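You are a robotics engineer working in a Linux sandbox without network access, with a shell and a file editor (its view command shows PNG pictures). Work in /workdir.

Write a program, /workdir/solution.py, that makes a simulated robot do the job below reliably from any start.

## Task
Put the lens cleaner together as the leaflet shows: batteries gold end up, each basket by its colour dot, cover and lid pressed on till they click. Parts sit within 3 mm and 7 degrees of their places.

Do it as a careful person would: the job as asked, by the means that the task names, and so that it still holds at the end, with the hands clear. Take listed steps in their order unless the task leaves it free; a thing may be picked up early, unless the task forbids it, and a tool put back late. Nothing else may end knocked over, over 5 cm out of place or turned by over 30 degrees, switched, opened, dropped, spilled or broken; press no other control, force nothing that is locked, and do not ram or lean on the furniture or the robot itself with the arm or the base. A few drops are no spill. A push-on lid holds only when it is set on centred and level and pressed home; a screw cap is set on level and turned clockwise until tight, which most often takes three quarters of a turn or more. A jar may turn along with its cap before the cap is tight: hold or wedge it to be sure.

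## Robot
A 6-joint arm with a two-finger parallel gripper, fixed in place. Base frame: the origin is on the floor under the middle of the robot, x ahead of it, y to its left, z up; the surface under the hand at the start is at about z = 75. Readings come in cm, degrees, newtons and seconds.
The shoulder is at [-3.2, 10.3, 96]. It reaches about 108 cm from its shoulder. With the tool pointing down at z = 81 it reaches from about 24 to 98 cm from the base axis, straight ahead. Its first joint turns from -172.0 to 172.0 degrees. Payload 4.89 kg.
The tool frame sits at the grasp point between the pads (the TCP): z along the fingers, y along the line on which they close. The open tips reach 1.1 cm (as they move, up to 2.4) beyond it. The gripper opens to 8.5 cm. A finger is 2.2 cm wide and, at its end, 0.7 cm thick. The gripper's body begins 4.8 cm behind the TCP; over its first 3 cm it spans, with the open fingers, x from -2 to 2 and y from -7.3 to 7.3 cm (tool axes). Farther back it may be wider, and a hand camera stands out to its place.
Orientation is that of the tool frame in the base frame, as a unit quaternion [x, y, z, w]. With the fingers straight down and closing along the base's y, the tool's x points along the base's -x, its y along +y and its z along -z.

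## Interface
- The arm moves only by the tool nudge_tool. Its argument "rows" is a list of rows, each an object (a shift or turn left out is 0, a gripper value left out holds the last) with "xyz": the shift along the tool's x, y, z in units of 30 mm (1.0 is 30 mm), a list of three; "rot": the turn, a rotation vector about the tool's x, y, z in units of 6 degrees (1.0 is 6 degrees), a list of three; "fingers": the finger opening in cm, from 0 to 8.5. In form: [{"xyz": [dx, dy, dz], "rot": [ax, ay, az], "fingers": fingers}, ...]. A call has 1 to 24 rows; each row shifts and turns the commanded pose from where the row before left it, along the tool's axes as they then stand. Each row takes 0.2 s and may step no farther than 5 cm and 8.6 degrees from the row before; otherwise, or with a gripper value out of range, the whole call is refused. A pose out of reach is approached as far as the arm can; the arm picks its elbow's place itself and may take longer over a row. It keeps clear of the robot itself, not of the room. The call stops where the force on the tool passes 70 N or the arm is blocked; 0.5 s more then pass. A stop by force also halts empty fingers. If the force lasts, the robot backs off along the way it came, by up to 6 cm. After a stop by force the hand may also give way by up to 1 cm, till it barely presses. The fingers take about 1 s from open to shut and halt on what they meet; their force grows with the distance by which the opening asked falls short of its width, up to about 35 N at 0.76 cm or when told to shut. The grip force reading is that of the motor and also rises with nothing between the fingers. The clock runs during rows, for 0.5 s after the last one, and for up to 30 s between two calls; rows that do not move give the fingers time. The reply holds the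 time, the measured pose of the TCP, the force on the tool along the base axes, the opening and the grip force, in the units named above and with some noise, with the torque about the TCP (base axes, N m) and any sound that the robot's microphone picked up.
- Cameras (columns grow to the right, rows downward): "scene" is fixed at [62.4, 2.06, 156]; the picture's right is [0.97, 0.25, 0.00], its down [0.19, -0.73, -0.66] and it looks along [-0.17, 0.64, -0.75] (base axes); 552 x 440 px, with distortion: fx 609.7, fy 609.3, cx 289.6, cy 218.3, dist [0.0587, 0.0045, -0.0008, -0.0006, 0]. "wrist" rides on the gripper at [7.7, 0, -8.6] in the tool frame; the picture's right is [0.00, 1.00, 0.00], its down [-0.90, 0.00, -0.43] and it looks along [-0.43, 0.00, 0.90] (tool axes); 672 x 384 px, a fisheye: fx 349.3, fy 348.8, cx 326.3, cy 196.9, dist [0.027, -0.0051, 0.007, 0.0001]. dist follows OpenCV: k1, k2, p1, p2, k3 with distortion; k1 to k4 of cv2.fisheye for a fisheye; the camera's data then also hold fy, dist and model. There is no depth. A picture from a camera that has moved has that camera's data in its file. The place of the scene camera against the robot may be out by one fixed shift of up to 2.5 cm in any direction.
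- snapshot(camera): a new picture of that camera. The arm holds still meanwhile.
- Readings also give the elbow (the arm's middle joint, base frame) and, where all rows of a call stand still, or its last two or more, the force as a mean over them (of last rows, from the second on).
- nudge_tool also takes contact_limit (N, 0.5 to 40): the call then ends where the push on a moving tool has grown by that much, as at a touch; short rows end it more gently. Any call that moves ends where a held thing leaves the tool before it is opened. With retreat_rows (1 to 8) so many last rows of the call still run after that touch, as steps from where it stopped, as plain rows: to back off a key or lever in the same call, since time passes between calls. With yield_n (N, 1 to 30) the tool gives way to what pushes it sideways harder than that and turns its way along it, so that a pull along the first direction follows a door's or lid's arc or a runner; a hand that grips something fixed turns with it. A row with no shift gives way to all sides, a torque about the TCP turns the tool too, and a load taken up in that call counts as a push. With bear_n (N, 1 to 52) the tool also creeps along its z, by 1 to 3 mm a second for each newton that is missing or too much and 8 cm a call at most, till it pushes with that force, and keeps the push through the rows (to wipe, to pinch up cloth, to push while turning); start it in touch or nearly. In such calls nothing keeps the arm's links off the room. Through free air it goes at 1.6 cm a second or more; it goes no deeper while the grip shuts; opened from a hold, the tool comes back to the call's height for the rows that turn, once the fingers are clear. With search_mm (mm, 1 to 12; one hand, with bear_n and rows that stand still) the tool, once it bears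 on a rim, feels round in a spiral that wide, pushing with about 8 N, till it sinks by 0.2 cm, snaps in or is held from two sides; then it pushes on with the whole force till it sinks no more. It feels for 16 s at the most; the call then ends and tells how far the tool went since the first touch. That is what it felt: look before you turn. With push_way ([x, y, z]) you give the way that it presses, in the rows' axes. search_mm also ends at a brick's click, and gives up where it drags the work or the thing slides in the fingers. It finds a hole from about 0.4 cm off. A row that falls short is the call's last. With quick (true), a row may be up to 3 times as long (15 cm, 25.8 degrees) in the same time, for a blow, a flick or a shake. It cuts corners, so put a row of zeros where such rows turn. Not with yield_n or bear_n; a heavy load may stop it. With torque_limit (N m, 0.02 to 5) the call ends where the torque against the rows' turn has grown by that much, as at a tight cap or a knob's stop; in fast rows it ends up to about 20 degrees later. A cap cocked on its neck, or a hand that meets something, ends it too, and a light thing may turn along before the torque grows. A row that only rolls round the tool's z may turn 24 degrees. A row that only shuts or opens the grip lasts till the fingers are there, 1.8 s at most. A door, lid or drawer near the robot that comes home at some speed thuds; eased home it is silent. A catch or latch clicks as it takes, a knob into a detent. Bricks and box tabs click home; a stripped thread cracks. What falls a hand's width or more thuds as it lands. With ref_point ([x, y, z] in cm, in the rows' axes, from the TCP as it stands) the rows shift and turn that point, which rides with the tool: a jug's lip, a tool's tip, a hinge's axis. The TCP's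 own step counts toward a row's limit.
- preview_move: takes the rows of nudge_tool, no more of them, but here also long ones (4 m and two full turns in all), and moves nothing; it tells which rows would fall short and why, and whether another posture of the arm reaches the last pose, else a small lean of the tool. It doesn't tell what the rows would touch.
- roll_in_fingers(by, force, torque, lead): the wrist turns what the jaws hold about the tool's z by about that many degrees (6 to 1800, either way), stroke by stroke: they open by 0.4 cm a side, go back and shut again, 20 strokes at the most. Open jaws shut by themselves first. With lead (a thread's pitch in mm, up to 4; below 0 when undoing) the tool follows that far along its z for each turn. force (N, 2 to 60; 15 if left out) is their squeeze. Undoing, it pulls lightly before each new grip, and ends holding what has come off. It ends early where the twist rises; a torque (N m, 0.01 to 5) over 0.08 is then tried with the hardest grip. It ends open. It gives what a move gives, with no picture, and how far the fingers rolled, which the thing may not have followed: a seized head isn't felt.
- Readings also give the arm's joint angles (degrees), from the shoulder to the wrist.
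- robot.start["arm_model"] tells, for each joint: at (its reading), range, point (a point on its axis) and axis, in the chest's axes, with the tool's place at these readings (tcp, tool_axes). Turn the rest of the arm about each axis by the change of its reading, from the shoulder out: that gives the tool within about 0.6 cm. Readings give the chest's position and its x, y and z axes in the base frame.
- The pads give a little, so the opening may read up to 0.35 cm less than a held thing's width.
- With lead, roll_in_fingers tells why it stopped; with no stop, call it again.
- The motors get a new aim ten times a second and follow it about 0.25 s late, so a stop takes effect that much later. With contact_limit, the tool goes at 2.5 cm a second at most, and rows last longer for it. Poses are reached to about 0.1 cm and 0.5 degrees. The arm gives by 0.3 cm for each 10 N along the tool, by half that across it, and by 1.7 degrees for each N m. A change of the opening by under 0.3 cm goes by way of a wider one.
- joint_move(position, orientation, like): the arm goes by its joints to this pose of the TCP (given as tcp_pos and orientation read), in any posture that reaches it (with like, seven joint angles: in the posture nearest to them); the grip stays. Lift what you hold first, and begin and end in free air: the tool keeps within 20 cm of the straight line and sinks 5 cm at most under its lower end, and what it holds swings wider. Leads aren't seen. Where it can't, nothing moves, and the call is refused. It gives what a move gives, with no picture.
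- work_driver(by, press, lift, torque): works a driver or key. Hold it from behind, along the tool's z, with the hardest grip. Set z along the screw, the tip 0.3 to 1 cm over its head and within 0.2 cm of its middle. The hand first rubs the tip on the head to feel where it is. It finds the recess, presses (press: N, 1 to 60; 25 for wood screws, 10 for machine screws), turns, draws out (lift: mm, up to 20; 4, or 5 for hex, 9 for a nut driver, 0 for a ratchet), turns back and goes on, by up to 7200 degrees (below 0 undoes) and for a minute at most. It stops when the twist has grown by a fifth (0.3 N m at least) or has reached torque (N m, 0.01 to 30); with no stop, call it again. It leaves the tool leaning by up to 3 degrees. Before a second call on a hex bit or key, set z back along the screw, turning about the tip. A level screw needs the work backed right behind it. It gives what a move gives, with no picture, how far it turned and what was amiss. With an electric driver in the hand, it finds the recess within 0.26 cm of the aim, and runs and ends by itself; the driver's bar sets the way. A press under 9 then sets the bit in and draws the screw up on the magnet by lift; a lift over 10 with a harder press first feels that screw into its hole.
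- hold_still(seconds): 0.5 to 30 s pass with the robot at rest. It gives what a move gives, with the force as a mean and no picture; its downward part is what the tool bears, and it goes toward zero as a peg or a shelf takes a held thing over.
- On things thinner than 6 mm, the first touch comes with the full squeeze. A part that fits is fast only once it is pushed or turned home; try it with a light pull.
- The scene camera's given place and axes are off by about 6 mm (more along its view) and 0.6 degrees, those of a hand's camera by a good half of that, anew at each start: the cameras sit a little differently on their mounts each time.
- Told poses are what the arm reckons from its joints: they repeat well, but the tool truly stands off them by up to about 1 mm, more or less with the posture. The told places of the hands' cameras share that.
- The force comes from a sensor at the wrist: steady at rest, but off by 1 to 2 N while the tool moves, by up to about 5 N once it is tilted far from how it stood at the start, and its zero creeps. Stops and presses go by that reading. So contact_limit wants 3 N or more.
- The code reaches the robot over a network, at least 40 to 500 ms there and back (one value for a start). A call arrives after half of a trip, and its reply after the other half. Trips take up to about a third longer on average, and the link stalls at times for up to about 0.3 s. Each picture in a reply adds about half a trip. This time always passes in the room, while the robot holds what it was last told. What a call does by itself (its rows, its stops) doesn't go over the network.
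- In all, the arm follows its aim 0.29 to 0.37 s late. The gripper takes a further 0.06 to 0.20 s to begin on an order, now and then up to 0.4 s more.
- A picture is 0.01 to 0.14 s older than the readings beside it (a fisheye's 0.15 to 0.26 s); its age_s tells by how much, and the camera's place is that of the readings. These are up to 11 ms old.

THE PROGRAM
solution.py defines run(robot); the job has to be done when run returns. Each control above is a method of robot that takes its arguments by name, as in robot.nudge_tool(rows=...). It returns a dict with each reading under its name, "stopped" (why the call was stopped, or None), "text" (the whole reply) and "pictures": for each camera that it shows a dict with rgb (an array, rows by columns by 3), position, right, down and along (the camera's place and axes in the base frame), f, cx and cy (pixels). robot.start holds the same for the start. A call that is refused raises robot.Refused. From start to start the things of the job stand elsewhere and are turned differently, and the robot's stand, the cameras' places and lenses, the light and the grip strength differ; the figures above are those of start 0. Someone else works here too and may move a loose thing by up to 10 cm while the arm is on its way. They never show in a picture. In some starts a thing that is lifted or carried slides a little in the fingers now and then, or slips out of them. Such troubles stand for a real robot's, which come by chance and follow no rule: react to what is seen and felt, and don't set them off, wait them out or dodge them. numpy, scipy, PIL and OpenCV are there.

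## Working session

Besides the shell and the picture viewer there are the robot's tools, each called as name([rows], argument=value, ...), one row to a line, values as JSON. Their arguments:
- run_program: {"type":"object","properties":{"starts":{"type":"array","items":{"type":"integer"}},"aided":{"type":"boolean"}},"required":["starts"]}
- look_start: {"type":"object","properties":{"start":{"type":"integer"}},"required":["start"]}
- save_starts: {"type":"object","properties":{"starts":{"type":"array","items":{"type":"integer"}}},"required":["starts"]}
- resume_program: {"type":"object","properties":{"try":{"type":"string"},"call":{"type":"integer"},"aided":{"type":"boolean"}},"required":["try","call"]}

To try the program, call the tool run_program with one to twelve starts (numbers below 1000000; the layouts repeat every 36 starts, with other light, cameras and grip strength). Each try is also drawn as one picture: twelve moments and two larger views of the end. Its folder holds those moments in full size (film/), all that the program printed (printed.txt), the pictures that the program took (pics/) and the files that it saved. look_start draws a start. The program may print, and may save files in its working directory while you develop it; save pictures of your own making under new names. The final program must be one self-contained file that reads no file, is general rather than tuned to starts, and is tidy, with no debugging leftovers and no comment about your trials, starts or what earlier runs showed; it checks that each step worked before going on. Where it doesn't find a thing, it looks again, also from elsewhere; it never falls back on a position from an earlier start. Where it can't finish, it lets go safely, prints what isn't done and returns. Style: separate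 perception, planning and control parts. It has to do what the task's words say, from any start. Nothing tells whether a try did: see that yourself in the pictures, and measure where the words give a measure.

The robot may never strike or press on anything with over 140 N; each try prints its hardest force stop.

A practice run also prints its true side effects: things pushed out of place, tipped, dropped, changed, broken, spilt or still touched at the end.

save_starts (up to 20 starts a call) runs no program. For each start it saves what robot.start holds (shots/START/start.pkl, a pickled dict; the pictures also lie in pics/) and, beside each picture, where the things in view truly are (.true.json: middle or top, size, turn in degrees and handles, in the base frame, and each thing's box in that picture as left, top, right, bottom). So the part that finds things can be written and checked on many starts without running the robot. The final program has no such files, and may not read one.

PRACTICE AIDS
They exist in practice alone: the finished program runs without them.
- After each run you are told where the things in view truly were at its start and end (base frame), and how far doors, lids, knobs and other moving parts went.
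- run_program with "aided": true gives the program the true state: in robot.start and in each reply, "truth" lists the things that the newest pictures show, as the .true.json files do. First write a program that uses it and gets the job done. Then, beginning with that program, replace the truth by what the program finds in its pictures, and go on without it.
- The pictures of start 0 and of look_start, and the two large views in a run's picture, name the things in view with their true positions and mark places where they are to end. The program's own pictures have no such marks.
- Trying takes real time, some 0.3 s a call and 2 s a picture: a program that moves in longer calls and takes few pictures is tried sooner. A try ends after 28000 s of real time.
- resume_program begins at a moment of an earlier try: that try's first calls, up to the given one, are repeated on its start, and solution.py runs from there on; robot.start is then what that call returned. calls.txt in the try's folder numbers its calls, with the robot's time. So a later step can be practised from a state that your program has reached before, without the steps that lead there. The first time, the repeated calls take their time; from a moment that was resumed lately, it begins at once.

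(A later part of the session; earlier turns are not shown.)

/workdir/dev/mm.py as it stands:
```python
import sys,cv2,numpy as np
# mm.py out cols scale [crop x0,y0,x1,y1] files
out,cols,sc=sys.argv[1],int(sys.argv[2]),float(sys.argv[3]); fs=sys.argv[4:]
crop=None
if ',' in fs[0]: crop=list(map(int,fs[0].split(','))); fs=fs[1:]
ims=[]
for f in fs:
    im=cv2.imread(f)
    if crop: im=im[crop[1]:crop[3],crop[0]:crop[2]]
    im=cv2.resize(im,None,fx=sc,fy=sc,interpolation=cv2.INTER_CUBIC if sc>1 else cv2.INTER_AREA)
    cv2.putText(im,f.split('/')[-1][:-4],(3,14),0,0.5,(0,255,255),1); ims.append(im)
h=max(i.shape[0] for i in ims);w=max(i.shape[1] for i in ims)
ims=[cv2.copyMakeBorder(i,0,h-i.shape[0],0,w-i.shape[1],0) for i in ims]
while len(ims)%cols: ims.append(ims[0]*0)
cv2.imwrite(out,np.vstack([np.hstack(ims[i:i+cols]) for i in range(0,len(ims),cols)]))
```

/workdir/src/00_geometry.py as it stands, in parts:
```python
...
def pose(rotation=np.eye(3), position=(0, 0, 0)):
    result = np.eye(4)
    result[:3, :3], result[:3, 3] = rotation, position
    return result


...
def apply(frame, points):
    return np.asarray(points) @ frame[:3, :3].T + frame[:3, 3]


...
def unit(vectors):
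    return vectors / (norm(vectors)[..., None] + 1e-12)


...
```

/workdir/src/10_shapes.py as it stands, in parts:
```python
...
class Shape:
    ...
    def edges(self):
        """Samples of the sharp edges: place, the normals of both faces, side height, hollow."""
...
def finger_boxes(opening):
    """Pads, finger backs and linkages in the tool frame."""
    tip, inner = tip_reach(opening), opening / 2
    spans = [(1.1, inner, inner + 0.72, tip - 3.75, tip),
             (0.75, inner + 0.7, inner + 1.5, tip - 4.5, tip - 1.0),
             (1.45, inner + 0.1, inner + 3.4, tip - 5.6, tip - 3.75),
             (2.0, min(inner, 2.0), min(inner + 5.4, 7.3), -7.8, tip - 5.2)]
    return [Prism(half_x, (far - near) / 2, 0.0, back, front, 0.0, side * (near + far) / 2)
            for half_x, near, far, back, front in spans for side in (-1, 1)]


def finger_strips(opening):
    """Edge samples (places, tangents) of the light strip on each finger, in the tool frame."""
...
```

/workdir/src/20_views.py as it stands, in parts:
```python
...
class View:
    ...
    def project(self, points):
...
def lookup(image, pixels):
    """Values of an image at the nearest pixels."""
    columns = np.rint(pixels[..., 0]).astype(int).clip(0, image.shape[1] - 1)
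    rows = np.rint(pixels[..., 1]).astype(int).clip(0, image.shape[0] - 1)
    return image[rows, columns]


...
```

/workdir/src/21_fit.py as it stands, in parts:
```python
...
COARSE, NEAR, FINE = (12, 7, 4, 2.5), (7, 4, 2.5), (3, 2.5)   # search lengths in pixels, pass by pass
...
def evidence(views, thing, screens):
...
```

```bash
    """The thing moved so that its edges lie on those of the pictures."""
    prior = thing.pose if prior is None else prior
    for reach in passes:
        matches = Matches.joined([match_thing(view, thing, screens, reach) for view in views])
        step = solve_matches(matches, matches.jacobian(thing.position), reach, slack, step_between(prior, thing.pose))
        thing = Thing(thing.shape, stepped(thing.pose, step))
    return thing


@dataclass
class Evidence:
    """How well pictures bear out a thing at a pose."""
    edges: float     # share of its edge samples that lie on an edge
    colour: float    # share of its surface that has the right colour
    samples: int

    @property
    def score(self):
        return self.edges * min(1.0, self.colour + 0.15) * self.samples / (self.samples + 4)

    @property
    def convincing(self):
        return self.score > 0.42


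def evidence(views, thing, screens):
    hits = np.concatenate([match_thing(view, thing, screens, 2).hits for view in views])
    local, normals, colours = thing.shape.paint
    points, normals = apply(thing.pose, local), normals @ thing.pose[:3, :3].T
    seen, right = np.zeros((2, len(points)))
    for view in views:
        pixels = view.project(points)
        facing = (normals * unit(view.eye - points)).sum(axis=1)
        weights = facing * (facing > 0.25) * view.inside(pixels) * ~view.hidden(points, view.hand + screens)
        seen += weights
        for colour in set(colours):
            right += weights * (colours == colour) * lookup(view.mask(POSSIBLE_COLOURS[colour]), pixels)
    return Evidence(hits.sum() / max(len(hits), 1), right.sum() / max(seen.sum(), 1e-6), len(hits))


def slot_contrast(views, basket, screens):
    """Above zero where a basket's slots are at the end that its pose puts them."""
    ripple = {SLOTS_Z: [], -SLOTS_Z: []}
    for view, height in itertools.product(views, ripple):
        local, normals = basket.shape.body.ring(height, 0.07)
        points = apply(basket.pose, local)
        pixels = view.project(points)
        shown = (normals @ basket.pose[:3, :3].T * unit(view.eye - points)).sum(axis=1) > 0.45
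        shown &= view.inside(pixels) & ~view.hidden(points, view.hand + screens, 0.3)
        shade = np.log(interpolate(view.rgb, pixels[None])[0].max(axis=1).clip(0) + 0.05)
        ripple[height] += list(np.abs(shade - ndimage.uniform_filter1d(shade, 7, mode="wrap"))[shown])
    if min(map(len, ripple.values())) < 12:
        return 0.0
    return float(np.log((np.mean(ripple[SLOTS_Z]) + 1e-3) / (np.mean(ripple[-SLOTS_Z]) + 1e-3)))


def calibrate(mount, views, things):
    """Corrects the mount so that the fingers, and things seen from several places, fit every picture."""
    for reach in FINE + FINE if things else (16, 12) + NEAR:
        several, blocks = [], []
        for view in views:
            points, tangents = finger_strips(view.opening)
            found = [match_edges(view, apply(view.tool, points), tangents @ view.tool[:3, :3].T, reach)]
            found += [match_thing(view, thing, boxes_of(set(things) - {thing}), reach) for thing in things]
            for index, matches in enumerate(found):
                block = np.zeros((len(matches.points), 6 * len(found)))
                block[:, :6] = -matches.jacobian(view.eye) @ np.kron(np.eye(2), view.told[:3, :3])
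                if index:
                    block[:, 6 * index:6 * index + 6] = matches.jacobian(things[index - 1].position)
                several.append(matches)
                blocks.append(block)
        slack = np.r_[[0.4] * 3, [0.5 if things else 0.05] * 3, np.tile([1, 1, 1, 5, 5, 5], len(things))]
        drift = np.r_[step_between(np.eye(4), mount.correction), np.zeros(6 * len(things))]
        steps = solve_matches(Matches.joined(several), np.vstack(blocks), reach, slack, drift).reshape(-1, 6)
        mount.correction = stepped(mount.correction, steps[0])
        for thing, step in zip(things, steps[1:]):
            thing.pose = stepped(thing.pose, step)


E
cat > 22_find.py <<'E'
# =============================================================================
# Perception: finding things
# =============================================================================

LOOSE = (2.0, 2.0, 0.7, 15, 15, 30)       # how far a first guess may be off: x, y, z and three turns
LEVEL = (2.0, 2.0, 0.3, 0.3, 0.3, 30)     # the same for what stands flat on the table


def work_centre(view):
    """A rough middle of the coloured parts in the fixed camera's picture, or None."""
    places = []
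    for colour in ("red", "blue", "green", "mint", "teal"):
        count, labels, stats, middles = cv2.connectedComponentsWithStats(view.mask(SURE_COLOURS[colour]).astype(np.uint8))
        for label in range(1, count):
            ray = view.camera[:3, :3] @ np.r_[(middles[label] - view.centre) / view.focal, 1]
            depth = (TABLE_Z + 2 - view.eye[2]) / min(ray[2], -1e-3)
            place, area = view.eye + depth * ray, stats[label, cv2.CC_STAT_AREA] * (depth / view.focal[0]) ** 2
            if (8 if colour in ("mint", "teal") else 1.2) < area < 60 and norm(place[:2]) < 110:
                gap = ndimage.distance_transform_edt(labels != label)
                printed = np.median(view.hsv[2][(gap > 3) & (gap < 11)]) > 1.45
                if not printed:
                    places.append(place[:2])
    return np.median(places, axis=0) if len(places) >= 2 else None


class Votes:
    """A lattice over the table that tells where all pictures agree on a colour."""
    STEP = 0.5

    def __init__(self, views, centre, radius):
        across = np.arange(-radius, radius, self.STEP)
        self.points = np.stack(np.meshgrid(centre[0] + across, centre[1] + across,
                                           TABLE_Z + np.arange(0.7, 6.0, 0.7), indexing="ij"), axis=-1)
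        self.views, self.pixels, self.shown = views, [], []
        for view in views:
            pixels = view.project(self.points)
            self.shown.append(view.inside(pixels) & ~lookup(view.silhouette(view.hand, 0.15), pixels))
            self.pixels.append(lookup(np.arange(view.hsv[0].size, dtype=np.int32).reshape(view.hsv[0].shape), pixels))
        self.witnesses = np.sum(self.shown, axis=0)

    def clouds(self, shape, known, most):
        """Clusters of lattice points with the shape's colour that no known thing explains, best first."""
        agreeing = sum(shown & view.mask(SURE_COLOURS[shape.colour]).ravel()[pixels]
                       for view, pixels, shown in zip(self.views, self.pixels, self.shown))
        filled = (agreeing >= 2) & (agreeing >= 0.66 * self.witnesses)
        if shape in BOARDS:
            filled[:, :, 1:] = False
        for thing in known:
            if thing.shape not in BOARDS or shape in BOARDS:
                filled[filled] = thing.distance(self.points[filled]) > (1.2 if thing.shape.colour == shape.colour else 0.3)
        weights = filled * np.square(agreeing / (self.witnesses + 0.5))
        size, ground = norm(shape.body.half), self.points[:, :, 0, :2]
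        blur = 0.45 * size / self.STEP
        for _ in range(most):
            mass = weights.sum(axis=2).clip(max=2.5)
            density = ndimage.gaussian_filter(mass, blur) - ndimage.gaussian_filter(mass, 2 * blur)
            near = norm(ground - ground[np.unravel_index(density.argmax(), density.shape)]) < size + 0.5
            cloud = self.points[near][weights[near] > 0]
            if len(cloud) < 5:
                return
            weights[near] = 0
            yield cloud


def guesses(shape, cloud):
    """Resting poses of a shape that could account for a cloud of its colour."""
    middle = cloud.mean(axis=0)
    lengthwise = heading(np.linalg.eigh(np.cov(cloud[:, :2].T))[1][:, 1])
    if shape is HOUSING:
        return [pose(turn(Z * (lengthwise + by)), [*middle[:2], TABLE_Z]) for by in (0, 180, 25, 205, -25, 155)]
    if shape in BOARDS:
        return [pose(turn(Z * (lengthwise + by)), [*middle[:2], TABLE_Z + 0.4]) for by in (90, 270, 75, 285)]
    if shape.is_round:
        bearings = (0, 180) if shape.band else (0, 45, 90, 135)
        rotations = [np.eye(3)] + [turn(Z * (lengthwise + by)) @ turn(Y * 90) for by in bearings]
    else:
        rotations = []
        for face in (np.eye(3), turn(X * 90), turn(Y * 90)):
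            extent = np.abs(face) @ shape.body.half
            rotations += [turn(Z * (lengthwise + 90 * (extent[1] > extent[0]) + by)) @ face for by in (0, -35, 35)]
    poses = []
    for rotation in rotations:
        resting = TABLE_Z + 0.4 + np.abs(rotation[2]) @ shape.body.half
        centre = middle + (0.7 * rotation[:, 2] if shape.band else 0)
        heights = [resting] + [resting + DECK_Z - 0.4] * bool(cloud[:, 2].min() > TABLE_Z + 2.4)
        poses += [pose(rotation, [*centre[:2], height]) for height in heights]
    return poses


def right_way_round(views, thing, screens):
    """The thing, or the same thing turned end for end, whichever the pictures favour."""
    flipped = Thing(thing.shape, thing.pose @ pose(turn(X * 180)))
    if thing.shape in BASKETS.values():
        lead = slot_contrast(views, thing, screens) + 0.3 * thing.pose[2, 2]
        lead += 3 * (evidence(views, thing, screens).edges - evidence(views, flipped, screens).edges)
    else:
        flipped = fit(views, flipped, screens, LOOSE, FINE)
        lead = evidence(views, thing, screens).score - evidence(views, flipped, screens).score + 0.02 * thing.pose[2, 2]
    return thing if lead >= 0 else flipped


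def rests(thing):
    """Whether a pose is one in which a thing could lie on the table, a board or the housing."""
    face_down = np.abs(thing.pose[2, :3]).max() > np.cos(np.radians(38))
    return -0.6 < thing.lowest - TABLE_Z < 6.5 and (thing.shape.is_round or face_down)


def identify(views, shape, cloud, known):
    """The best fit of a shape to a cloud of its colour, as (evidence, thing); None if there is none."""
    middle = cloud.mean(axis=0)
    views = [view for view in views if view.inside(view.project(middle), 0 if shape in BOARDS else 8)]
    views = sorted(views, key=lambda view: norm(view.eye - middle) + 50 * view.hidden(middle[None], view.hand)[0])[:4]
    if len(views) < 2:
        return None
    screens = boxes_of([thing for thing in known if thing.shape not in BOARDS and norm(thing.position - middle) < 18])
    slack = LOOSE if shape in PARTS else LEVEL

    def score(thing):
        return evidence(views, thing, screens).score * rests(thing)

    rough = sorted((fit(views, Thing(shape, guess), screens, slack, COARSE[:3]) for guess in guesses(shape, cloud)), key=score)
    fine = [fit(views, thing, screens, slack, NEAR) for thing in rough[-2:]]
    best = max((right_way_round(views, thing, screens) if shape in PARTS else thing for thing in fine), key=score)
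    return (evidence(views, best, screens), best) if rests(best) else None


def find(votes, shapes, known):
    """The things of these shapes that the pictures show beside the known ones."""
    found = []
    for shape in shapes:
        options = []
        for cloud in votes.clouds(shape, known + found, 5):
            option = identify(votes.views, shape, cloud, known + found)
            if option and option[0].convincing:
                options.append(option)
                if option[0].score > 0.68:
                    break
        if options:
            found.append(max(options, key=lambda option: option[0].score)[1])
    return found


E
cd .. && cat > dev/lib.py <<'E'
import glob,pickle,time,sys
import numpy as np
np.set_printoptions(suppress=True,linewidth=200,precision=3)
for _f in sorted(glob.glob('/workdir/src/*.py')): exec(compile(open(_f).read(),_f,'exec'))
def draw(view,things,sc=2,screens=None):
    im=cv2.resize((view.rgb[...,::-1]*255).astype(np.uint8),None,fx=sc,fy=sc,interpolation=cv2.INTER_CUBIC)
    for t in things:
        p,_,o=visible_edges(view,t,boxes_of([u for u in things if u is not t and u.shape not in BOARDS]))
        for u,k in zip(view.project(p),o): cv2.circle(im,tuple(np.round((u+.5)*sc-.5).astype(int)),1,(0,255,255) if k else (255,0,255),-1)
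    if view.tool is not None:
        for u in view.project(apply(view.tool,finger_strips(view.opening)[0])): cv2.circle(im,tuple(np.round((u+.5)*sc-.5).astype(int)),1,(0,255,0),-1)
        m=cv2.resize(view.silhouette(view.hand,0).astype(np.uint8),None,fx=sc,fy=sc)
        cv2.drawContours(im,cv2.findContours(m,cv2.RETR_LIST,cv2.CHAIN_APPROX_NONE)[0],-1,(255,128,0),1)
    return im
TN={'housing':'lens cleaner housing','battery':'green battery','red basket':'red lens basket','blue basket':'blue lens basket','wide board':'first lens cleaner parts board','ringed board':'second lens cleaner parts board'}
def err(t,T):
    c=[u for u in T if u['name']==TN.get(t.shape.name,t.shape.name)]
    if not c: return None
    p=apply(t.pose,[0,0,{'housing':2,'ringed board':.5}.get(t.shape.name,0)])
    u=min(c,key=lambda u:norm(p-u['centre']))
    return p-u['centre'],angle(t.pose[:3,2],Z)-u['tilt'],0 if t.shape.is_round else wrapped((heading(t.pose[:3,0])-u['yaw'])*(1 if t.shape is HOUSING else 2))/(1 if t.shape is HOUSING else 2),u
E
cat > dev/t6.py <<'E'
from lib import *
NOM=pose(Rotation.from_euler('ZXY',[90.05,-25.5,.07],degrees=True).as_matrix(),[7.66,-.045,-8.59])
for f in sorted(glob.glob('runs/006*/log.pkl')):
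    s=int(f.split('start')[1].split('/')[0])
    if len(sys.argv)>1 and str(s) not in sys.argv[1:]: continue
    L=pickle.load(open(f,'rb'));m=Mount();t0=time.time()
    T=sum([l['truth'] for l in L],[])
    V=[View(l['pictures']['wrist'],m,pose(Rotation.from_quat(l['last']['orientation']).as_matrix(),l['last']['tcp_pos']),l['last']['gripper_width']) for l in L]
    rel=np.array([step_between(NOM,inverse(v.tool)@v.told) for v in V])
    for v in V: v.tool=v.told@inverse(stepped(NOM,rel.mean(0)))
    c=work_centre(View(pickle.load(open(f'shots/{s}/start.pkl','rb'))['pictures']['scene']))
    calibrate(m,V,[]);c0=step_between(np.eye(4),m.correction)
    vo=Votes(V,c,50);t1=time.time()
    F=find(vo,[HOUSING],[]);calibrate(m,V,F);c1=step_between(np.eye(4),m.correction)
    F+=find(vo,[TANK,LID,*BASKETS.values(),BATTERY,BATTERY,COVER]+BOARDS,F);t2=time.time()
    calibrate(m,V,[t for t in F if t.shape not in BOARDS])
    print('==',s,c.round(),'rel',rel.mean(0).round(2),'cal',c0[:3].round(2),c1.round(2),step_between(np.eye(4),m.correction).round(2),'t %.1f %.1f'%(t1-t0,t2-t1),len(F))
    o=[]
    for t in F:
        e=evidence(V,t,boxes_of([u for u in F if u is not t and u.shape not in BOARDS]));r=err(t,T)
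        o.append('%s %.2f/%.2f'%(t.shape.name[:3]+t.shape.name[-3:],e.edges,e.colour)+(' [%.2f z%.2f t%.0f y%.0f]'%(norm(r[0][:2]),r[0][2],r[1],r[2]) if r else ''))
    print('  ',' '.join(o))
    cv2.imwrite(f'dev/s{s}.png',draw(V[4],F))
    pickle.dump((m.correction,[(t.shape.name,t.pose) for t in F],c),open(f'dev/f{s}.pkl','wb'))
E
python3 dev/t6.py
```

```text
== 1 [63. 67.] rel [ 0.03 -0.01  0.01  0.08 -0.   -0.08] cal [ 0.09  0.13 -0.04] [ 0.16  0.09 -0.05 -0.32 -0.27  0.11] [ 0.15  0.09 -0.05 -0.35 -0.25  0.09] t 0.3 3.1 9
   houing 0.87/0.96 [0.31 z-0.54 t0 y-0] rinank 0.86/1.00 [0.37 z-0.60 t180 y-0] tanlid 0.92/0.98 [0.37 z-0.57 t1 y0] redket 0.73/1.00 [0.38 z-0.51 t1 y0] bluket 0.72/0.95 [0.35 z-0.52 t1 y0] batery 0.87/0.99 [0.32 z-0.43 t1 y0] batery 0.83/0.99 [0.38 z-0.39 t1 y0] batver 0.87/0.96 [0.33 z-0.57 t0 y1] widard 0.58/0.90 [32.84 z-0.24 t2 y1]
== 10 [41. 75.] rel [ 0.07  0.09  0.02  0.13  0.08 -0.01] cal [ 0.12  0.1  -0.  ] [ 0.07  0.09  0.03  0.07  0.1  -0.23] [ 0.07  0.09  0.03  0.11  0.08 -0.28] t 0.3 3.0 9
   houing 0.84/0.98 [0.37 z-0.51 t0 y0] rinank 0.84/1.00 [0.29 z-0.50 t1 y-0] tanlid 0.87/0.98 [0.38 z-0.49 t1 y-0] redket 0.74/1.00 [0.32 z-0.34 t1 y0] bluket 0.70/0.95 [0.30 z-0.34 t0 y0] batery 0.82/1.00 [0.39 z-0.55 t-2 y0] batery 0.82/0.98 [0.36 z-0.51 t1 y0] batver 0.81/0.93 [0.39 z-0.60 t0 y0] widard 0.59/0.86 [32.02 z-0.22 t2 y-8]
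== 13 [64. 60.] rel [ 0.04  0.12  0.01  0.09 -0.04 -0.14] cal [-0.11 -0.17  0.07] [-0.03 -0.13  0.03  0.18 -0.26  0.36] [-0.04 -0.14  0.03  0.09 -0.19  0.32] t 0.2 3.4 9
   houing 0.85/0.96 [0.53 z-0.53 t0 y-0] rinank 0.88/0.89 [0.52 z-0.51 t0 y-1] tanlid 0.91/0.95 [0.55 z-0.53 t1 y-1] redket 0.76/0.98 [0.59 z-0.43 t1 y0] bluket 0.75/0.96 [0.63 z-0.50 t1 y0] batery 0.88/0.99 [0.46 z-0.43 t1 y0] batery 0.88/1.00 [0.46 z-0.47 t1 y0] batver 0.87/0.72 [0.63 z-0.63 t-1 y0] widard 0.51/0.94 [29.88 z-0.14 t0 y-90]
== 14 [58. 58.] rel [ 0.05  0.11  0.01  0.07 -0.    0.02] cal [-0.07  0.25  0.01] [-0.03  0.27  0.01  0.04 -0.17  0.14] [-0.03  0.27  0.01  0.03 -0.17  0.15] t 0.2 2.7 10
   houing 0.91/0.97 [0.06 z-0.07 t0 y1] rinank 0.84/0.99 [0.06 z-0.09 t0 y-0] tanlid 0.94/0.96 [0.10 z0.01 t1 y0] redket 0.79/0.99 [0.07 z0.09 t1 y0] bluket 0.80/0.98 [0.08 z-0.06 t-1 y0] batery 0.88/1.00 [0.08 z-0.08 t1 y0] batery 0.84/1.00 [0.09 z-0.02 t0 y0] batver 0.90/0.77 [0.12 z-0.14 t0 y-0] widard 0.86/0.87 [0.07 z-0.14 t1 y0] rinard 0.65/0.84 [0.08 z-0.12 t1 y0]
== 20 [63. 65.] rel [-0.01  0.03 -0.    0.12 -0.01 -0.07] cal [-0.03  0.32 -0.11] [ 0.03  0.31 -0.09  0.04 -0.08  0.47] [ 0.    0.34 -0.09  0.2   0.05  0.47] t 0.2 3.0 10
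   houing 0.88/0.96 [0.29 z-0.46 t0 y-0] rinank 0.87/1.00 [0.29 z-0.49 t163 y0] tanlid 0.89/0.99 [0.31 z-0.44 t1 y-0] redket 0.77/1.00 [0.36 z-0.36 t0 y0] bluket 0.76/1.00 [0.31 z-0.32 t1 y0] batery 0.88/1.00 [0.36 z-0.38 t1 y0] batery 0.85/1.00 [0.33 z-0.42 t1 y0] batver 0.84/0.75 [0.30 z-0.43 t1 y0] widard 0.70/0.98 [0.47 z-0.45 t1 y-0] rinard 0.54/0.92 [0.49 z-0.45 t0 y-0]
== 23 [51. 56.] rel [ 0.04 -0.02  0.    0.05 -0.02 -0.12] cal [-0.08  0.08  0.22] [-0.11  0.11  0.21  0.14  0.18  0.1 ] [-0.11  0.11  0.21  0.15  0.16  0.11] t 0.2 2.6 10
   houing 0.85/0.98 [0.06 z-0.06 t0 y0] rinank 0.88/1.00 [0.06 z-0.06 t179 y0] tanlid 0.89/0.95 [0.04 z0.01 t0 y-0] redket 0.80/1.00 [0.06 z0.05 t-1 y0] bluket 0.76/0.97 [0.05 z0.01 t1 y0] batery 0.88/1.00 [0.05 z0.03 t1 y0] batery 0.85/0.99 [0.05 z-0.05 t1 y0] batver 0.89/0.95 [0.10 z-0.13 t0 y-1] widard 0.79/0.96 [0.07 z-0.11 t1 y0] rinard 0.60/0.93 [0.11 z-0.06 t2 y-0]
== 29 [49. 57.] rel [ 0.06 -0.01 -0.    0.05 -0.01  0.06] cal [ 0.17  0.3  -0.07] [ 0.19  0.25 -0.06 -0.4  -0.2  -0.39] [ 0.18  0.26 -0.07 -0.3  -0.2  -0.41] t 0.2 3.1 10
   houing 0.87/0.98 [0.09 z-0.09 t0 y-0] rinank 0.84/1.00 [0.06 z0.02 t0 y0] tanlid 0.92/0.93 [0.04 z0.06 t0 y-1] redket 0.79/1.00 [0.07 z0.03 t0 y0] bluket 0.71/0.91 [0.03 z0.07 t1 y0] batery 0.83/0.99 [0.07 z0.04 t1 y0] batery 0.83/0.98 [0.04 z0.05 t1 y0] batver 0.47/0.98 [70.69 z1.65 t96 y88] widard 0.67/0.93 [0.14 z-0.10 t0 y-0] rinard 0.52/0.97 [0.19 z0.04 t3 y-0]
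== 33 [43. 60.] rel [-0.02  0.01  0.    0.   -0.03  0.  ] cal [-0.13  0.03  0.52] [-0.11  0.04  0.52  0.03 -0.11  0.02] [-0.11  0.05  0.52  0.1  -0.09  0.04] t 0.2 2.8 10
   houing 0.87/0.98 [0.02 z-0.06 t0 y-1] rinank 0.89/1.00 [0.11 z-0.09 t0 y0] tanlid 0.89/0.94 [0.06 z-0.02 t1 y0] redket 0.75/0.98 [0.10 z-0.01 t2 y0] bluket 0.74/0.99 [0.08 z0.07 t1 y0] batery 0.84/1.00 [0.11 z-0.02 t1 y0] batery 0.86/1.00 [0.13 z-0.02 t0 y0] batver 0.80/0.67 [0.10 z-0.08 t0 y0] widard 0.80/0.89 [0.12 z-0.12 t1 y-0] rinard 0.66/0.84 [0.13 z-0.09 t0 y0]
== 35 [42. 52.] rel [-0.09 -0.01  0.2   0.01 -0.04 -0.03] cal [ 0.09 -0.09  0.13] [ 0.09 -0.09  0.12 -0.    0.03  0.04] [ 0.14 -0.09  0.19  0.19 -0.41 -0.33] t 0.3 5.9 4
   rinank 0.64/0.75 [41.79 z3.51 t52 y-44] tanlid 0.91/0.97 [0.36 z-1.47 t1 y-0] bluket 0.71/0.96 [0.30 z-1.36 t0 y0] batver 0.42/0.95 [53.74 z0.70 t35 y53]
== 4 [56. 48.] rel [ 0.01  0.09 -0.    0.06  0.04 -0.01] cal [-0.09 -0.04 -0.48] [-0.02  0.   -0.49  0.26 -0.25  0.26] [-0.02  0.01 -0.49  0.29 -0.26  0.27] t 0.3 2.8 10
   houing 0.90/0.97 [0.08 z0.01 t1 y-0] rinank 0.92/0.99 [0.01 z0.01 t179 y-0] tanlid 0.93/0.98 [0.04 z0.09 t1 y-0] redket 0.81/0.98 [0.08 z0.23 t1 y0] bluket 0.75/0.99 [0.03 z0.08 t1 y0] batery 0.90/1.00 [0.06 z0.03 t1 y0] batery 0.85/1.00 [0.04 z0.04 t0 y0] batver 0.88/0.98 [0.05 z-0.03 t1 y-1] widard 0.84/0.94 [0.11 z-0.06 t1 y0] rinard 0.68/0.94 [0.11 z-0.12 t1 y-0]
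== 6 [ 66. -30.] rel [-0.01  0.08 -0.    0.15  0.02 -0.03] cal [ 0.06  0.24 -0.52] [ 0.06  0.17 -0.51 -0.4  -0.03 -0.09] [ 0.07  0.2  -0.51 -0.25 -0.08 -0.1 ] t 0.3 2.9 10
   houing 0.91/0.97 [0.16 z-0.07 t0 y-0] rinank 0.94/0.99 [0.13 z-0.13 t180 y0] tanlid 0.92/0.96 [0.22 z0.04 t1 y0] redket 0.82/1.00 [0.16 z0.08 t2 y0] bluket 0.83/0.92 [0.18 z0.02 t2 y0] batery 0.85/1.00 [0.14 z0.08 t1 y0] batery 0.75/0.98 [0.19 z0.03 t3 y0] batver 0.87/0.86 [0.18 z-0.04 t1 y-0] widard 0.80/0.84 [0.28 z-0.10 t1 y-0] rinard 0.58/0.98 [0.32 z-0.20 t1 y0]
== 7 [51. 70.] rel [-0.04  0.07  0.    0.11 -0.02 -0.12] cal [0.06 0.1  0.62] [-0.    0.04  0.63 -0.48  0.23 -0.28] [ 0.    0.04  0.63 -0.49  0.22 -0.26] t 0.2 3.4 9
   houing 0.85/0.96 [0.14 z-0.01 t0 y-0] rinank 0.86/1.00 [0.14 z0.03 t1 y0] tanlid 0.89/1.00 [0.16 z-0.00 t0 y0] redket 0.80/1.00 [0.15 z0.04 t1 y0] bluket 0.78/0.98 [0.10 z0.18 t1 y0] batery 0.89/1.00 [0.16 z0.01 t1 y0] batery 0.86/1.00 [0.15 z0.01 t1 y0] batver 0.85/1.00 [0.21 z-0.09 t0 y-0] widard 0.59/0.81 [35.92 z-0.17 t1 y14]
```

```bash
cd /workdir && python3 dev/mm.py dev/a.png 1 1 0,200,1344,768 dev/s35.png dev/s14.png
```

```text
(no output)
```

View /workdir/dev/a.png

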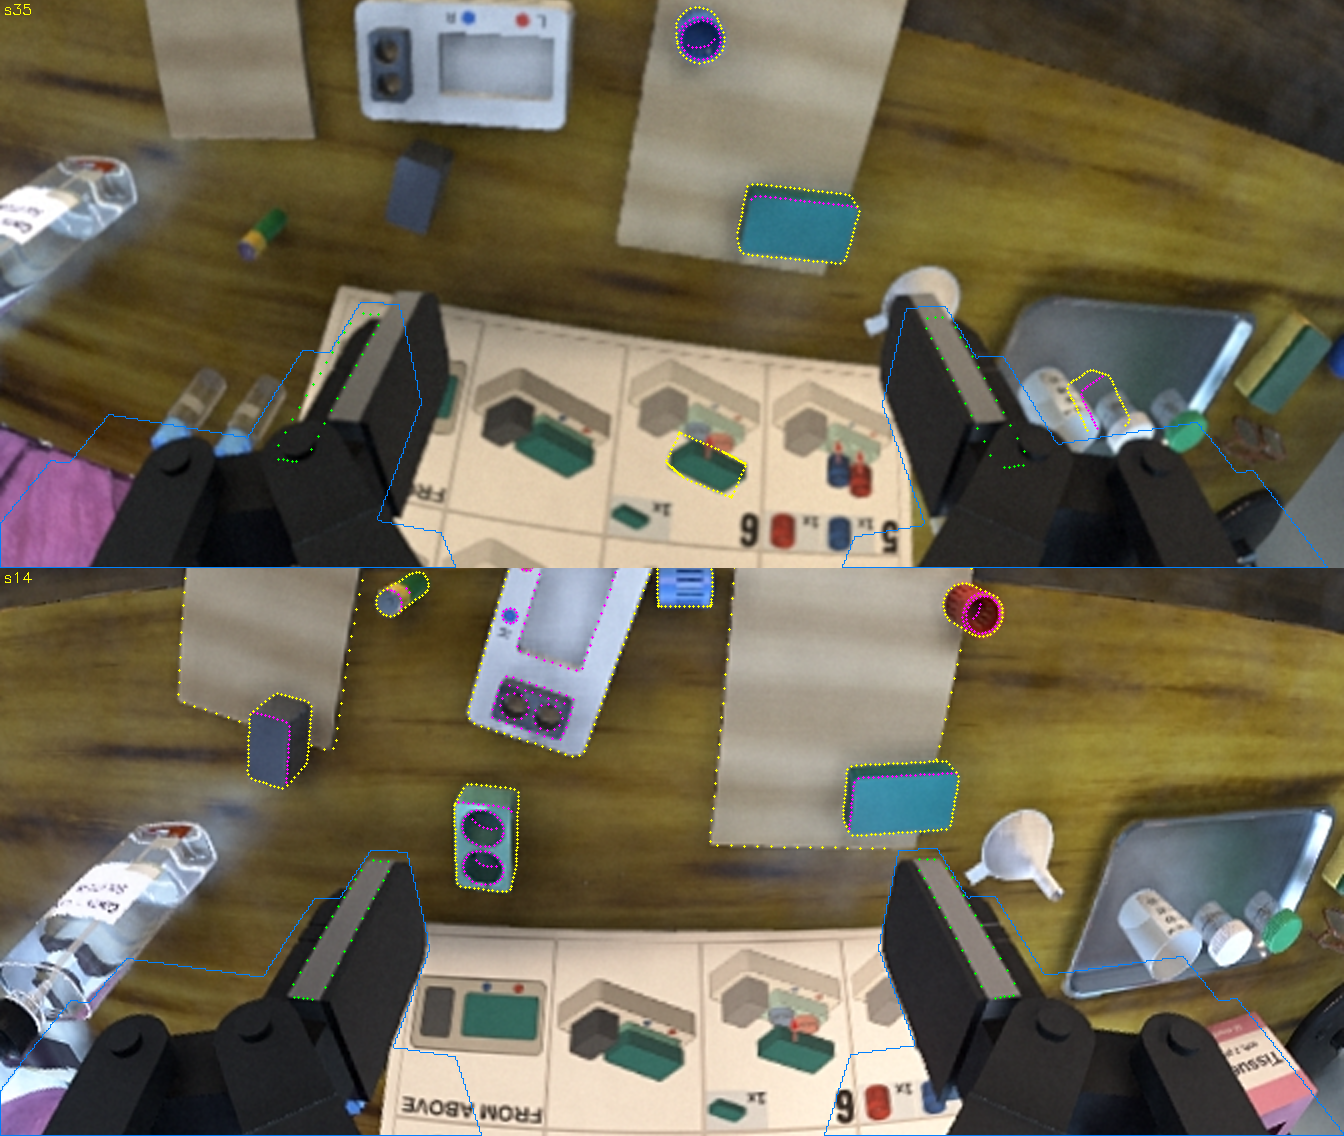

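```bash
cd /workdir && python3 - <<'E'
import re
p='src/21_fit.py';s=open(p).read()
s=s.replace('''def calibrate(mount, views, things):
    """Corrects the mount so that the fingers, and things seen from several places, fit every picture."""
    for reach in FINE + FINE if things else (16, 12) + NEAR:
''','''def seek_fingers(mount, views):
    """Shifts the mount to where the fingers' light strips are found in pictures with one opening."""
    view = views[0]
    shade = np.log(np.mean([one.rgb.mean(axis=2) for one in views], axis=0) + 0.05)
    points, tangents = finger_strips(view.opening)
    middles = np.repeat(points.reshape(2, -1, 3).mean(axis=1), len(points) // 2, axis=0)
    inward = 0.07 * unit((middles - points) * (1 - tangents))
    shift = np.zeros(3)
    for count, step, blur in ((12, 0.09, 2.0), (5, 0.03, 0.8)):
        grid = np.arange(-count, count + 1) * step
        shifts = shift + np.array(list(itertools.product(grid, grid, 2 * grid)))
        image = cv2.GaussianBlur(shade, (0, 0), blur)
        moved = (shifts - mount.correction[:3, 3]) @ view.told[:3, :3].T
        light, dark = (lookup(image, view.project(apply(view.tool, points + side * inward) - moved[:, None]))
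                       for side in (1, -1))
        shift = shifts[(light - dark).clip(-0.3, 0.3).sum(axis=1).argmax()]
    mount.correction[:3, 3] = shift


def calibrate(mount, views, things):
    """Corrects the mount so that the fingers, and things seen from several places, fit every picture."""
    for reach in FINE + FINE:
''')
s=s.replace("slack = np.r_[[0.4] * 3, [0.5 if things else 0.05] * 3","slack = np.r_[[1.0] * 3, [0.5 if things else 0.1] * 3")
s=s.replace('''    @property
    def convincing(self):''','''    @property
    def weight(self):
        """Grows with each edge found and falls with each one missed: compares poses with unlike edges."""
        return (self.edges - 0.33 - 0.5 * (1 - self.colour)) * self.samples

    @property
    def convincing(self):''')
open(p,'w').write(s)
p='src/22_find.py';s=open(p).read()
s=s.replace('''        lead += 3 * (evidence(views, thing, screens).edges - evidence(views, flipped, screens).edges)
''','''        lead += (evidence(views, thing, screens).weight - evidence(views, flipped, screens).weight) / 30
''')
s=s.replace("lead = evidence(views, thing, screens).score - evidence(views, flipped, screens).score + 0.02 * thing.pose[2, 2]","lead = evidence(views, thing, screens).weight - evidence(views, flipped, screens).weight + 5 * thing.pose[2, 2]")
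open(p,'w').write(s)
p='src/10_shapes.py';s=open(p).read()
s=s.replace("(2.0, min(inner, 2.0), min(inner + 5.4, 7.3), -7.8, tip - 5.2)","(2.0, inner + 0.1, min(inner + 5.4, 7.3), -7.8, tip - 5.6)").replace("(0.75, inner + 0.7, inner + 1.5, tip - 4.5, tip - 1.0)","(0.9, inner + 0.7, inner + 1.5, tip - 4.5, tip - 1.0)")
open(p,'w').write(s)
p='dev/t6.py';s=open(p).read()
s=s.replace("calibrate(m,V,[]);c0","seek_fingers(m,V);calibrate(m,V,[]);c0").replace("'rel',rel.mean(0).round(2),'cal',c0[:3].round(2),c1.round(2),","'cal',").replace("t.shape.name[:3]+t.shape.name[-3:]","t.shape.colour[:3]")
open(p,'w').write(s)
E
python3 dev/t6.py
```

```text
== 1 [63. 67.] cal [-0.09 -0.15 -0.47 -0.59 -0.24  0.21] t 0.5 2.8 10
   whi 0.89/0.97 [0.15 z-0.13 t0 y-0] min 0.85/1.00 [0.06 z-0.19 t0 y-0] tea 0.92/0.98 [0.13 z-0.11 t1 y0] red 0.74/1.00 [0.07 z-0.08 t1 y0] blu 0.74/0.97 [0.06 z-0.07 t1 y0] gre 0.89/1.00 [0.16 z-0.15 t1 y0] gre 0.84/0.99 [0.06 z0.05 t1 y0] sla 0.87/0.96 [0.14 z-0.17 t0 y1] woo 0.86/0.98 [0.11 z-0.23 t0 y-1] woo 0.57/0.96 [0.28 z-0.06 t3 y-0]
== 10 [41. 75.] cal [ 0.33 -0.15 -0.39 -0.17  0.06 -0.41] t 0.5 2.6 10
   whi 0.87/0.98 [0.06 z-0.07 t0 y0] min 0.85/1.00 [0.05 z-0.07 t0 y-0] tea 0.88/0.97 [0.02 z-0.03 t1 y-0] red 0.76/1.00 [0.02 z0.04 t1 y0] blu 0.73/0.97 [0.06 z0.02 t1 y0] gre 0.84/1.00 [0.08 z-0.07 t-1 y0] gre 0.84/0.98 [0.03 z-0.07 t0 y0] sla 0.83/0.93 [0.04 z-0.15 t0 y0] woo 0.79/0.97 [0.07 z-0.14 t1 y-0] woo 0.60/0.92 [0.02 z-0.05 t1 y0]
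== 13 [64. 60.] cal [ 0.21 -0.39 -0.41 -0.24 -0.22  0.2 ] t 0.4 3.4 10
   whi 0.87/0.98 [0.24 z-0.07 t0 y-0] min 0.90/0.89 [0.22 z-0.11 t1 y-1] tea 0.92/0.95 [0.26 z-0.04 t1 y-1] red 0.76/0.97 [0.28 z0.00 t1 y0] blu 0.76/0.97 [0.30 z-0.04 t0 y0] gre 0.90/1.00 [0.21 z-0.02 t1 y0] gre 0.89/1.00 [0.16 z-0.06 t1 y0] sla 0.87/0.73 [0.30 z-0.08 t-0 y0] woo 0.85/0.92 [0.30 z-0.21 t0 y0] woo 0.61/0.89 [0.40 z-0.14 t1 y-0]
== 14 [58. 58.] cal [-0.03  0.27  0.01  0.03 -0.15  0.15] t 0.4 2.8 10
   whi 0.91/0.97 [0.06 z-0.08 t0 y1] min 0.84/0.98 [0.06 z-0.09 t0 y-0] tea 0.70/0.96 [0.10 z0.05 t178 y1] red 0.80/0.99 [0.07 z0.09 t1 y0] blu 0.79/0.97 [0.07 z-0.06 t-1 y0] gre 0.88/1.00 [0.08 z-0.07 t0 y0] gre 0.83/1.00 [0.09 z-0.02 t0 y0] sla 0.90/0.77 [0.11 z-0.15 t0 y-0] woo 0.86/0.88 [0.07 z-0.13 t1 y0] woo 0.65/0.84 [0.07 z-0.12 t1 y0]
== 20 [63. 65.] cal [-0.25  0.12 -0.52 -0.02  0.08  0.6 ] t 0.4 3.2 10
   whi 0.90/0.95 [0.12 z-0.07 t0 y-0] min 0.87/1.00 [0.18 z-0.07 t0 y-0] tea 0.92/0.99 [0.12 z0.04 t1 y-0] red 0.79/1.00 [0.14 z0.01 t0 y0] blu 0.76/1.00 [0.09 z0.12 t1 y0] gre 0.87/1.00 [0.25 z-0.05 t1 y0] gre 0.85/1.00 [0.17 z0.04 t1 y0] sla 0.82/0.79 [0.12 z-0.01 t1 y0] woo 0.85/0.97 [0.21 z-0.09 t0 y-0] woo 0.65/0.85 [0.28 z-0.15 t1 y-0]
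== 23 [51. 56.] cal [-0.11  0.11  0.21  0.15  0.16  0.11] t 0.4 2.6 10
   whi 0.85/0.98 [0.06 z-0.06 t0 y0] min 0.86/1.00 [0.06 z-0.07 t1 y0] tea 0.89/0.96 [0.04 z0.01 t0 y-0] red 0.80/1.00 [0.07 z0.05 t-1 y0] blu 0.76/0.97 [0.05 z0.01 t1 y0] gre 0.89/1.00 [0.05 z0.04 t1 y0] gre 0.86/0.98 [0.05 z-0.05 t1 y0] sla 0.89/0.95 [0.10 z-0.13 t0 y-0] woo 0.78/0.96 [0.07 z-0.11 t1 y0] woo 0.59/0.93 [0.11 z-0.05 t2 y-0]
== 29 [49. 57.] cal [ 0.19  0.27 -0.07 -0.28 -0.21 -0.41] t 0.4 3.2 10
   whi 0.86/0.98 [0.08 z-0.09 t0 y-0] min 0.84/1.00 [0.07 z0.02 t0 y0] tea 0.92/0.93 [0.03 z0.06 t0 y-1] red 0.79/1.00 [0.07 z0.03 t0 y0] blu 0.71/0.89 [0.03 z0.06 t1 y0] gre 0.82/1.00 [0.08 z0.03 t1 y0] gre 0.80/0.99 [0.05 z0.06 t1 y0] sla 0.51/0.91 [56.79 z0.34 t43 y74] woo 0.67/0.93 [0.14 z-0.10 t0 y-0] woo 0.51/0.97 [0.18 z0.04 t3 y-0]
== 33 [43. 60.] cal [-0.11  0.05  0.52  0.11 -0.09  0.04] t 0.4 2.9 10
   whi 0.87/0.98 [0.02 z-0.06 t0 y-1] min 0.89/1.00 [0.11 z-0.09 t0 y0] tea 0.90/0.94 [0.07 z-0.01 t1 y0] red 0.75/0.98 [0.10 z-0.01 t2 y0] blu 0.75/1.00 [0.08 z0.07 t1 y0] gre 0.84/0.98 [0.11 z-0.02 t1 y0] gre 0.86/0.98 [0.13 z-0.03 t0 y0] sla 0.77/0.70 [0.11 z-0.08 t0 y0] woo 0.80/0.89 [0.12 z-0.11 t1 y-0] woo 0.66/0.85 [0.13 z-0.09 t0 y0]
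== 35 [42. 52.] cal [-0.09  0.06 -1.07 -0.12 -0.42 -0.19] t 0.4 3.1 10
   whi 0.87/0.97 [0.04 z-0.05 t1 y0] min 0.86/1.00 [0.06 z-0.08 t0 y0] tea 0.68/0.95 [0.08 z0.05 t178 y1] red 0.75/1.00 [0.03 z0.04 t0 y0] blu 0.72/0.96 [0.06 z-0.01 t0 y0] gre 0.87/0.99 [0.06 z0.03 t2 y0] gre 0.81/1.00 [0.03 z-0.00 t0 y0] sla 0.86/0.78 [0.01 z-0.12 t1 y1] woo 0.85/0.90 [0.02 z-0.16 t1 y0] woo 0.54/0.93 [0.15 z-0.04 t2 y0]
== 4 [56. 48.] cal [-0.02  0.01 -0.49  0.3  -0.26  0.27] t 0.4 2.1 10
   whi 0.90/0.98 [0.08 z0.01 t1 y-0] min 0.89/1.00 [0.02 z0.01 t0 y-0] tea 0.93/0.98 [0.05 z0.09 t1 y-0] red 0.82/0.97 [0.09 z0.23 t1 y0] blu 0.75/0.99 [0.03 z0.08 t1 y0] gre 0.90/0.99 [0.07 z0.03 t1 y0] gre 0.85/1.00 [0.03 z0.05 t1 y0] sla 0.88/0.98 [0.05 z-0.03 t1 y-0] woo 0.83/0.94 [0.11 z-0.05 t1 y0] woo 0.68/0.94 [0.12 z-0.10 t1 y-0]
== 6 [ 66. -30.] cal [ 0.07  0.2  -0.51 -0.26 -0.09 -0.1 ] t 0.4 2.5 10
   whi 0.91/0.97 [0.17 z-0.07 t0 y-0] min 0.90/0.99 [0.13 z-0.13 t0 y0] tea 0.92/0.96 [0.23 z0.04 t1 y0] red 0.83/1.00 [0.16 z0.06 t2 y0] blu 0.82/0.91 [0.19 z0.02 t2 y0] gre 0.84/1.00 [0.14 z0.08 t1 y0] gre 0.75/0.97 [0.19 z0.04 t3 y0] sla 0.87/0.86 [0.19 z-0.04 t1 y-0] woo 0.79/0.84 [0.28 z-0.10 t1 y-0] woo 0.58/0.98 [0.32 z-0.20 t1 y0]
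== 7 [51. 70.] cal [ 0.    0.04  0.63 -0.49  0.22 -0.26] t 0.4 3.4 9
   whi 0.85/0.96 [0.13 z-0.01 t0 y-0] min 0.86/1.00 [0.14 z0.03 t1 y0] tea 0.67/1.00 [0.17 z0.02 t160 y0] red 0.80/1.00 [0.15 z0.04 t1 y0] blu 0.78/0.98 [0.10 z0.17 t1 y0] gre 0.89/1.00 [0.16 z0.01 t1 y0] gre 0.86/1.00 [0.15 z0.01 t1 y0] sla 0.85/1.00 [0.21 z-0.09 t0 y-0] woo 0.59/0.81 [35.90 z-0.16 t1 y14]
```

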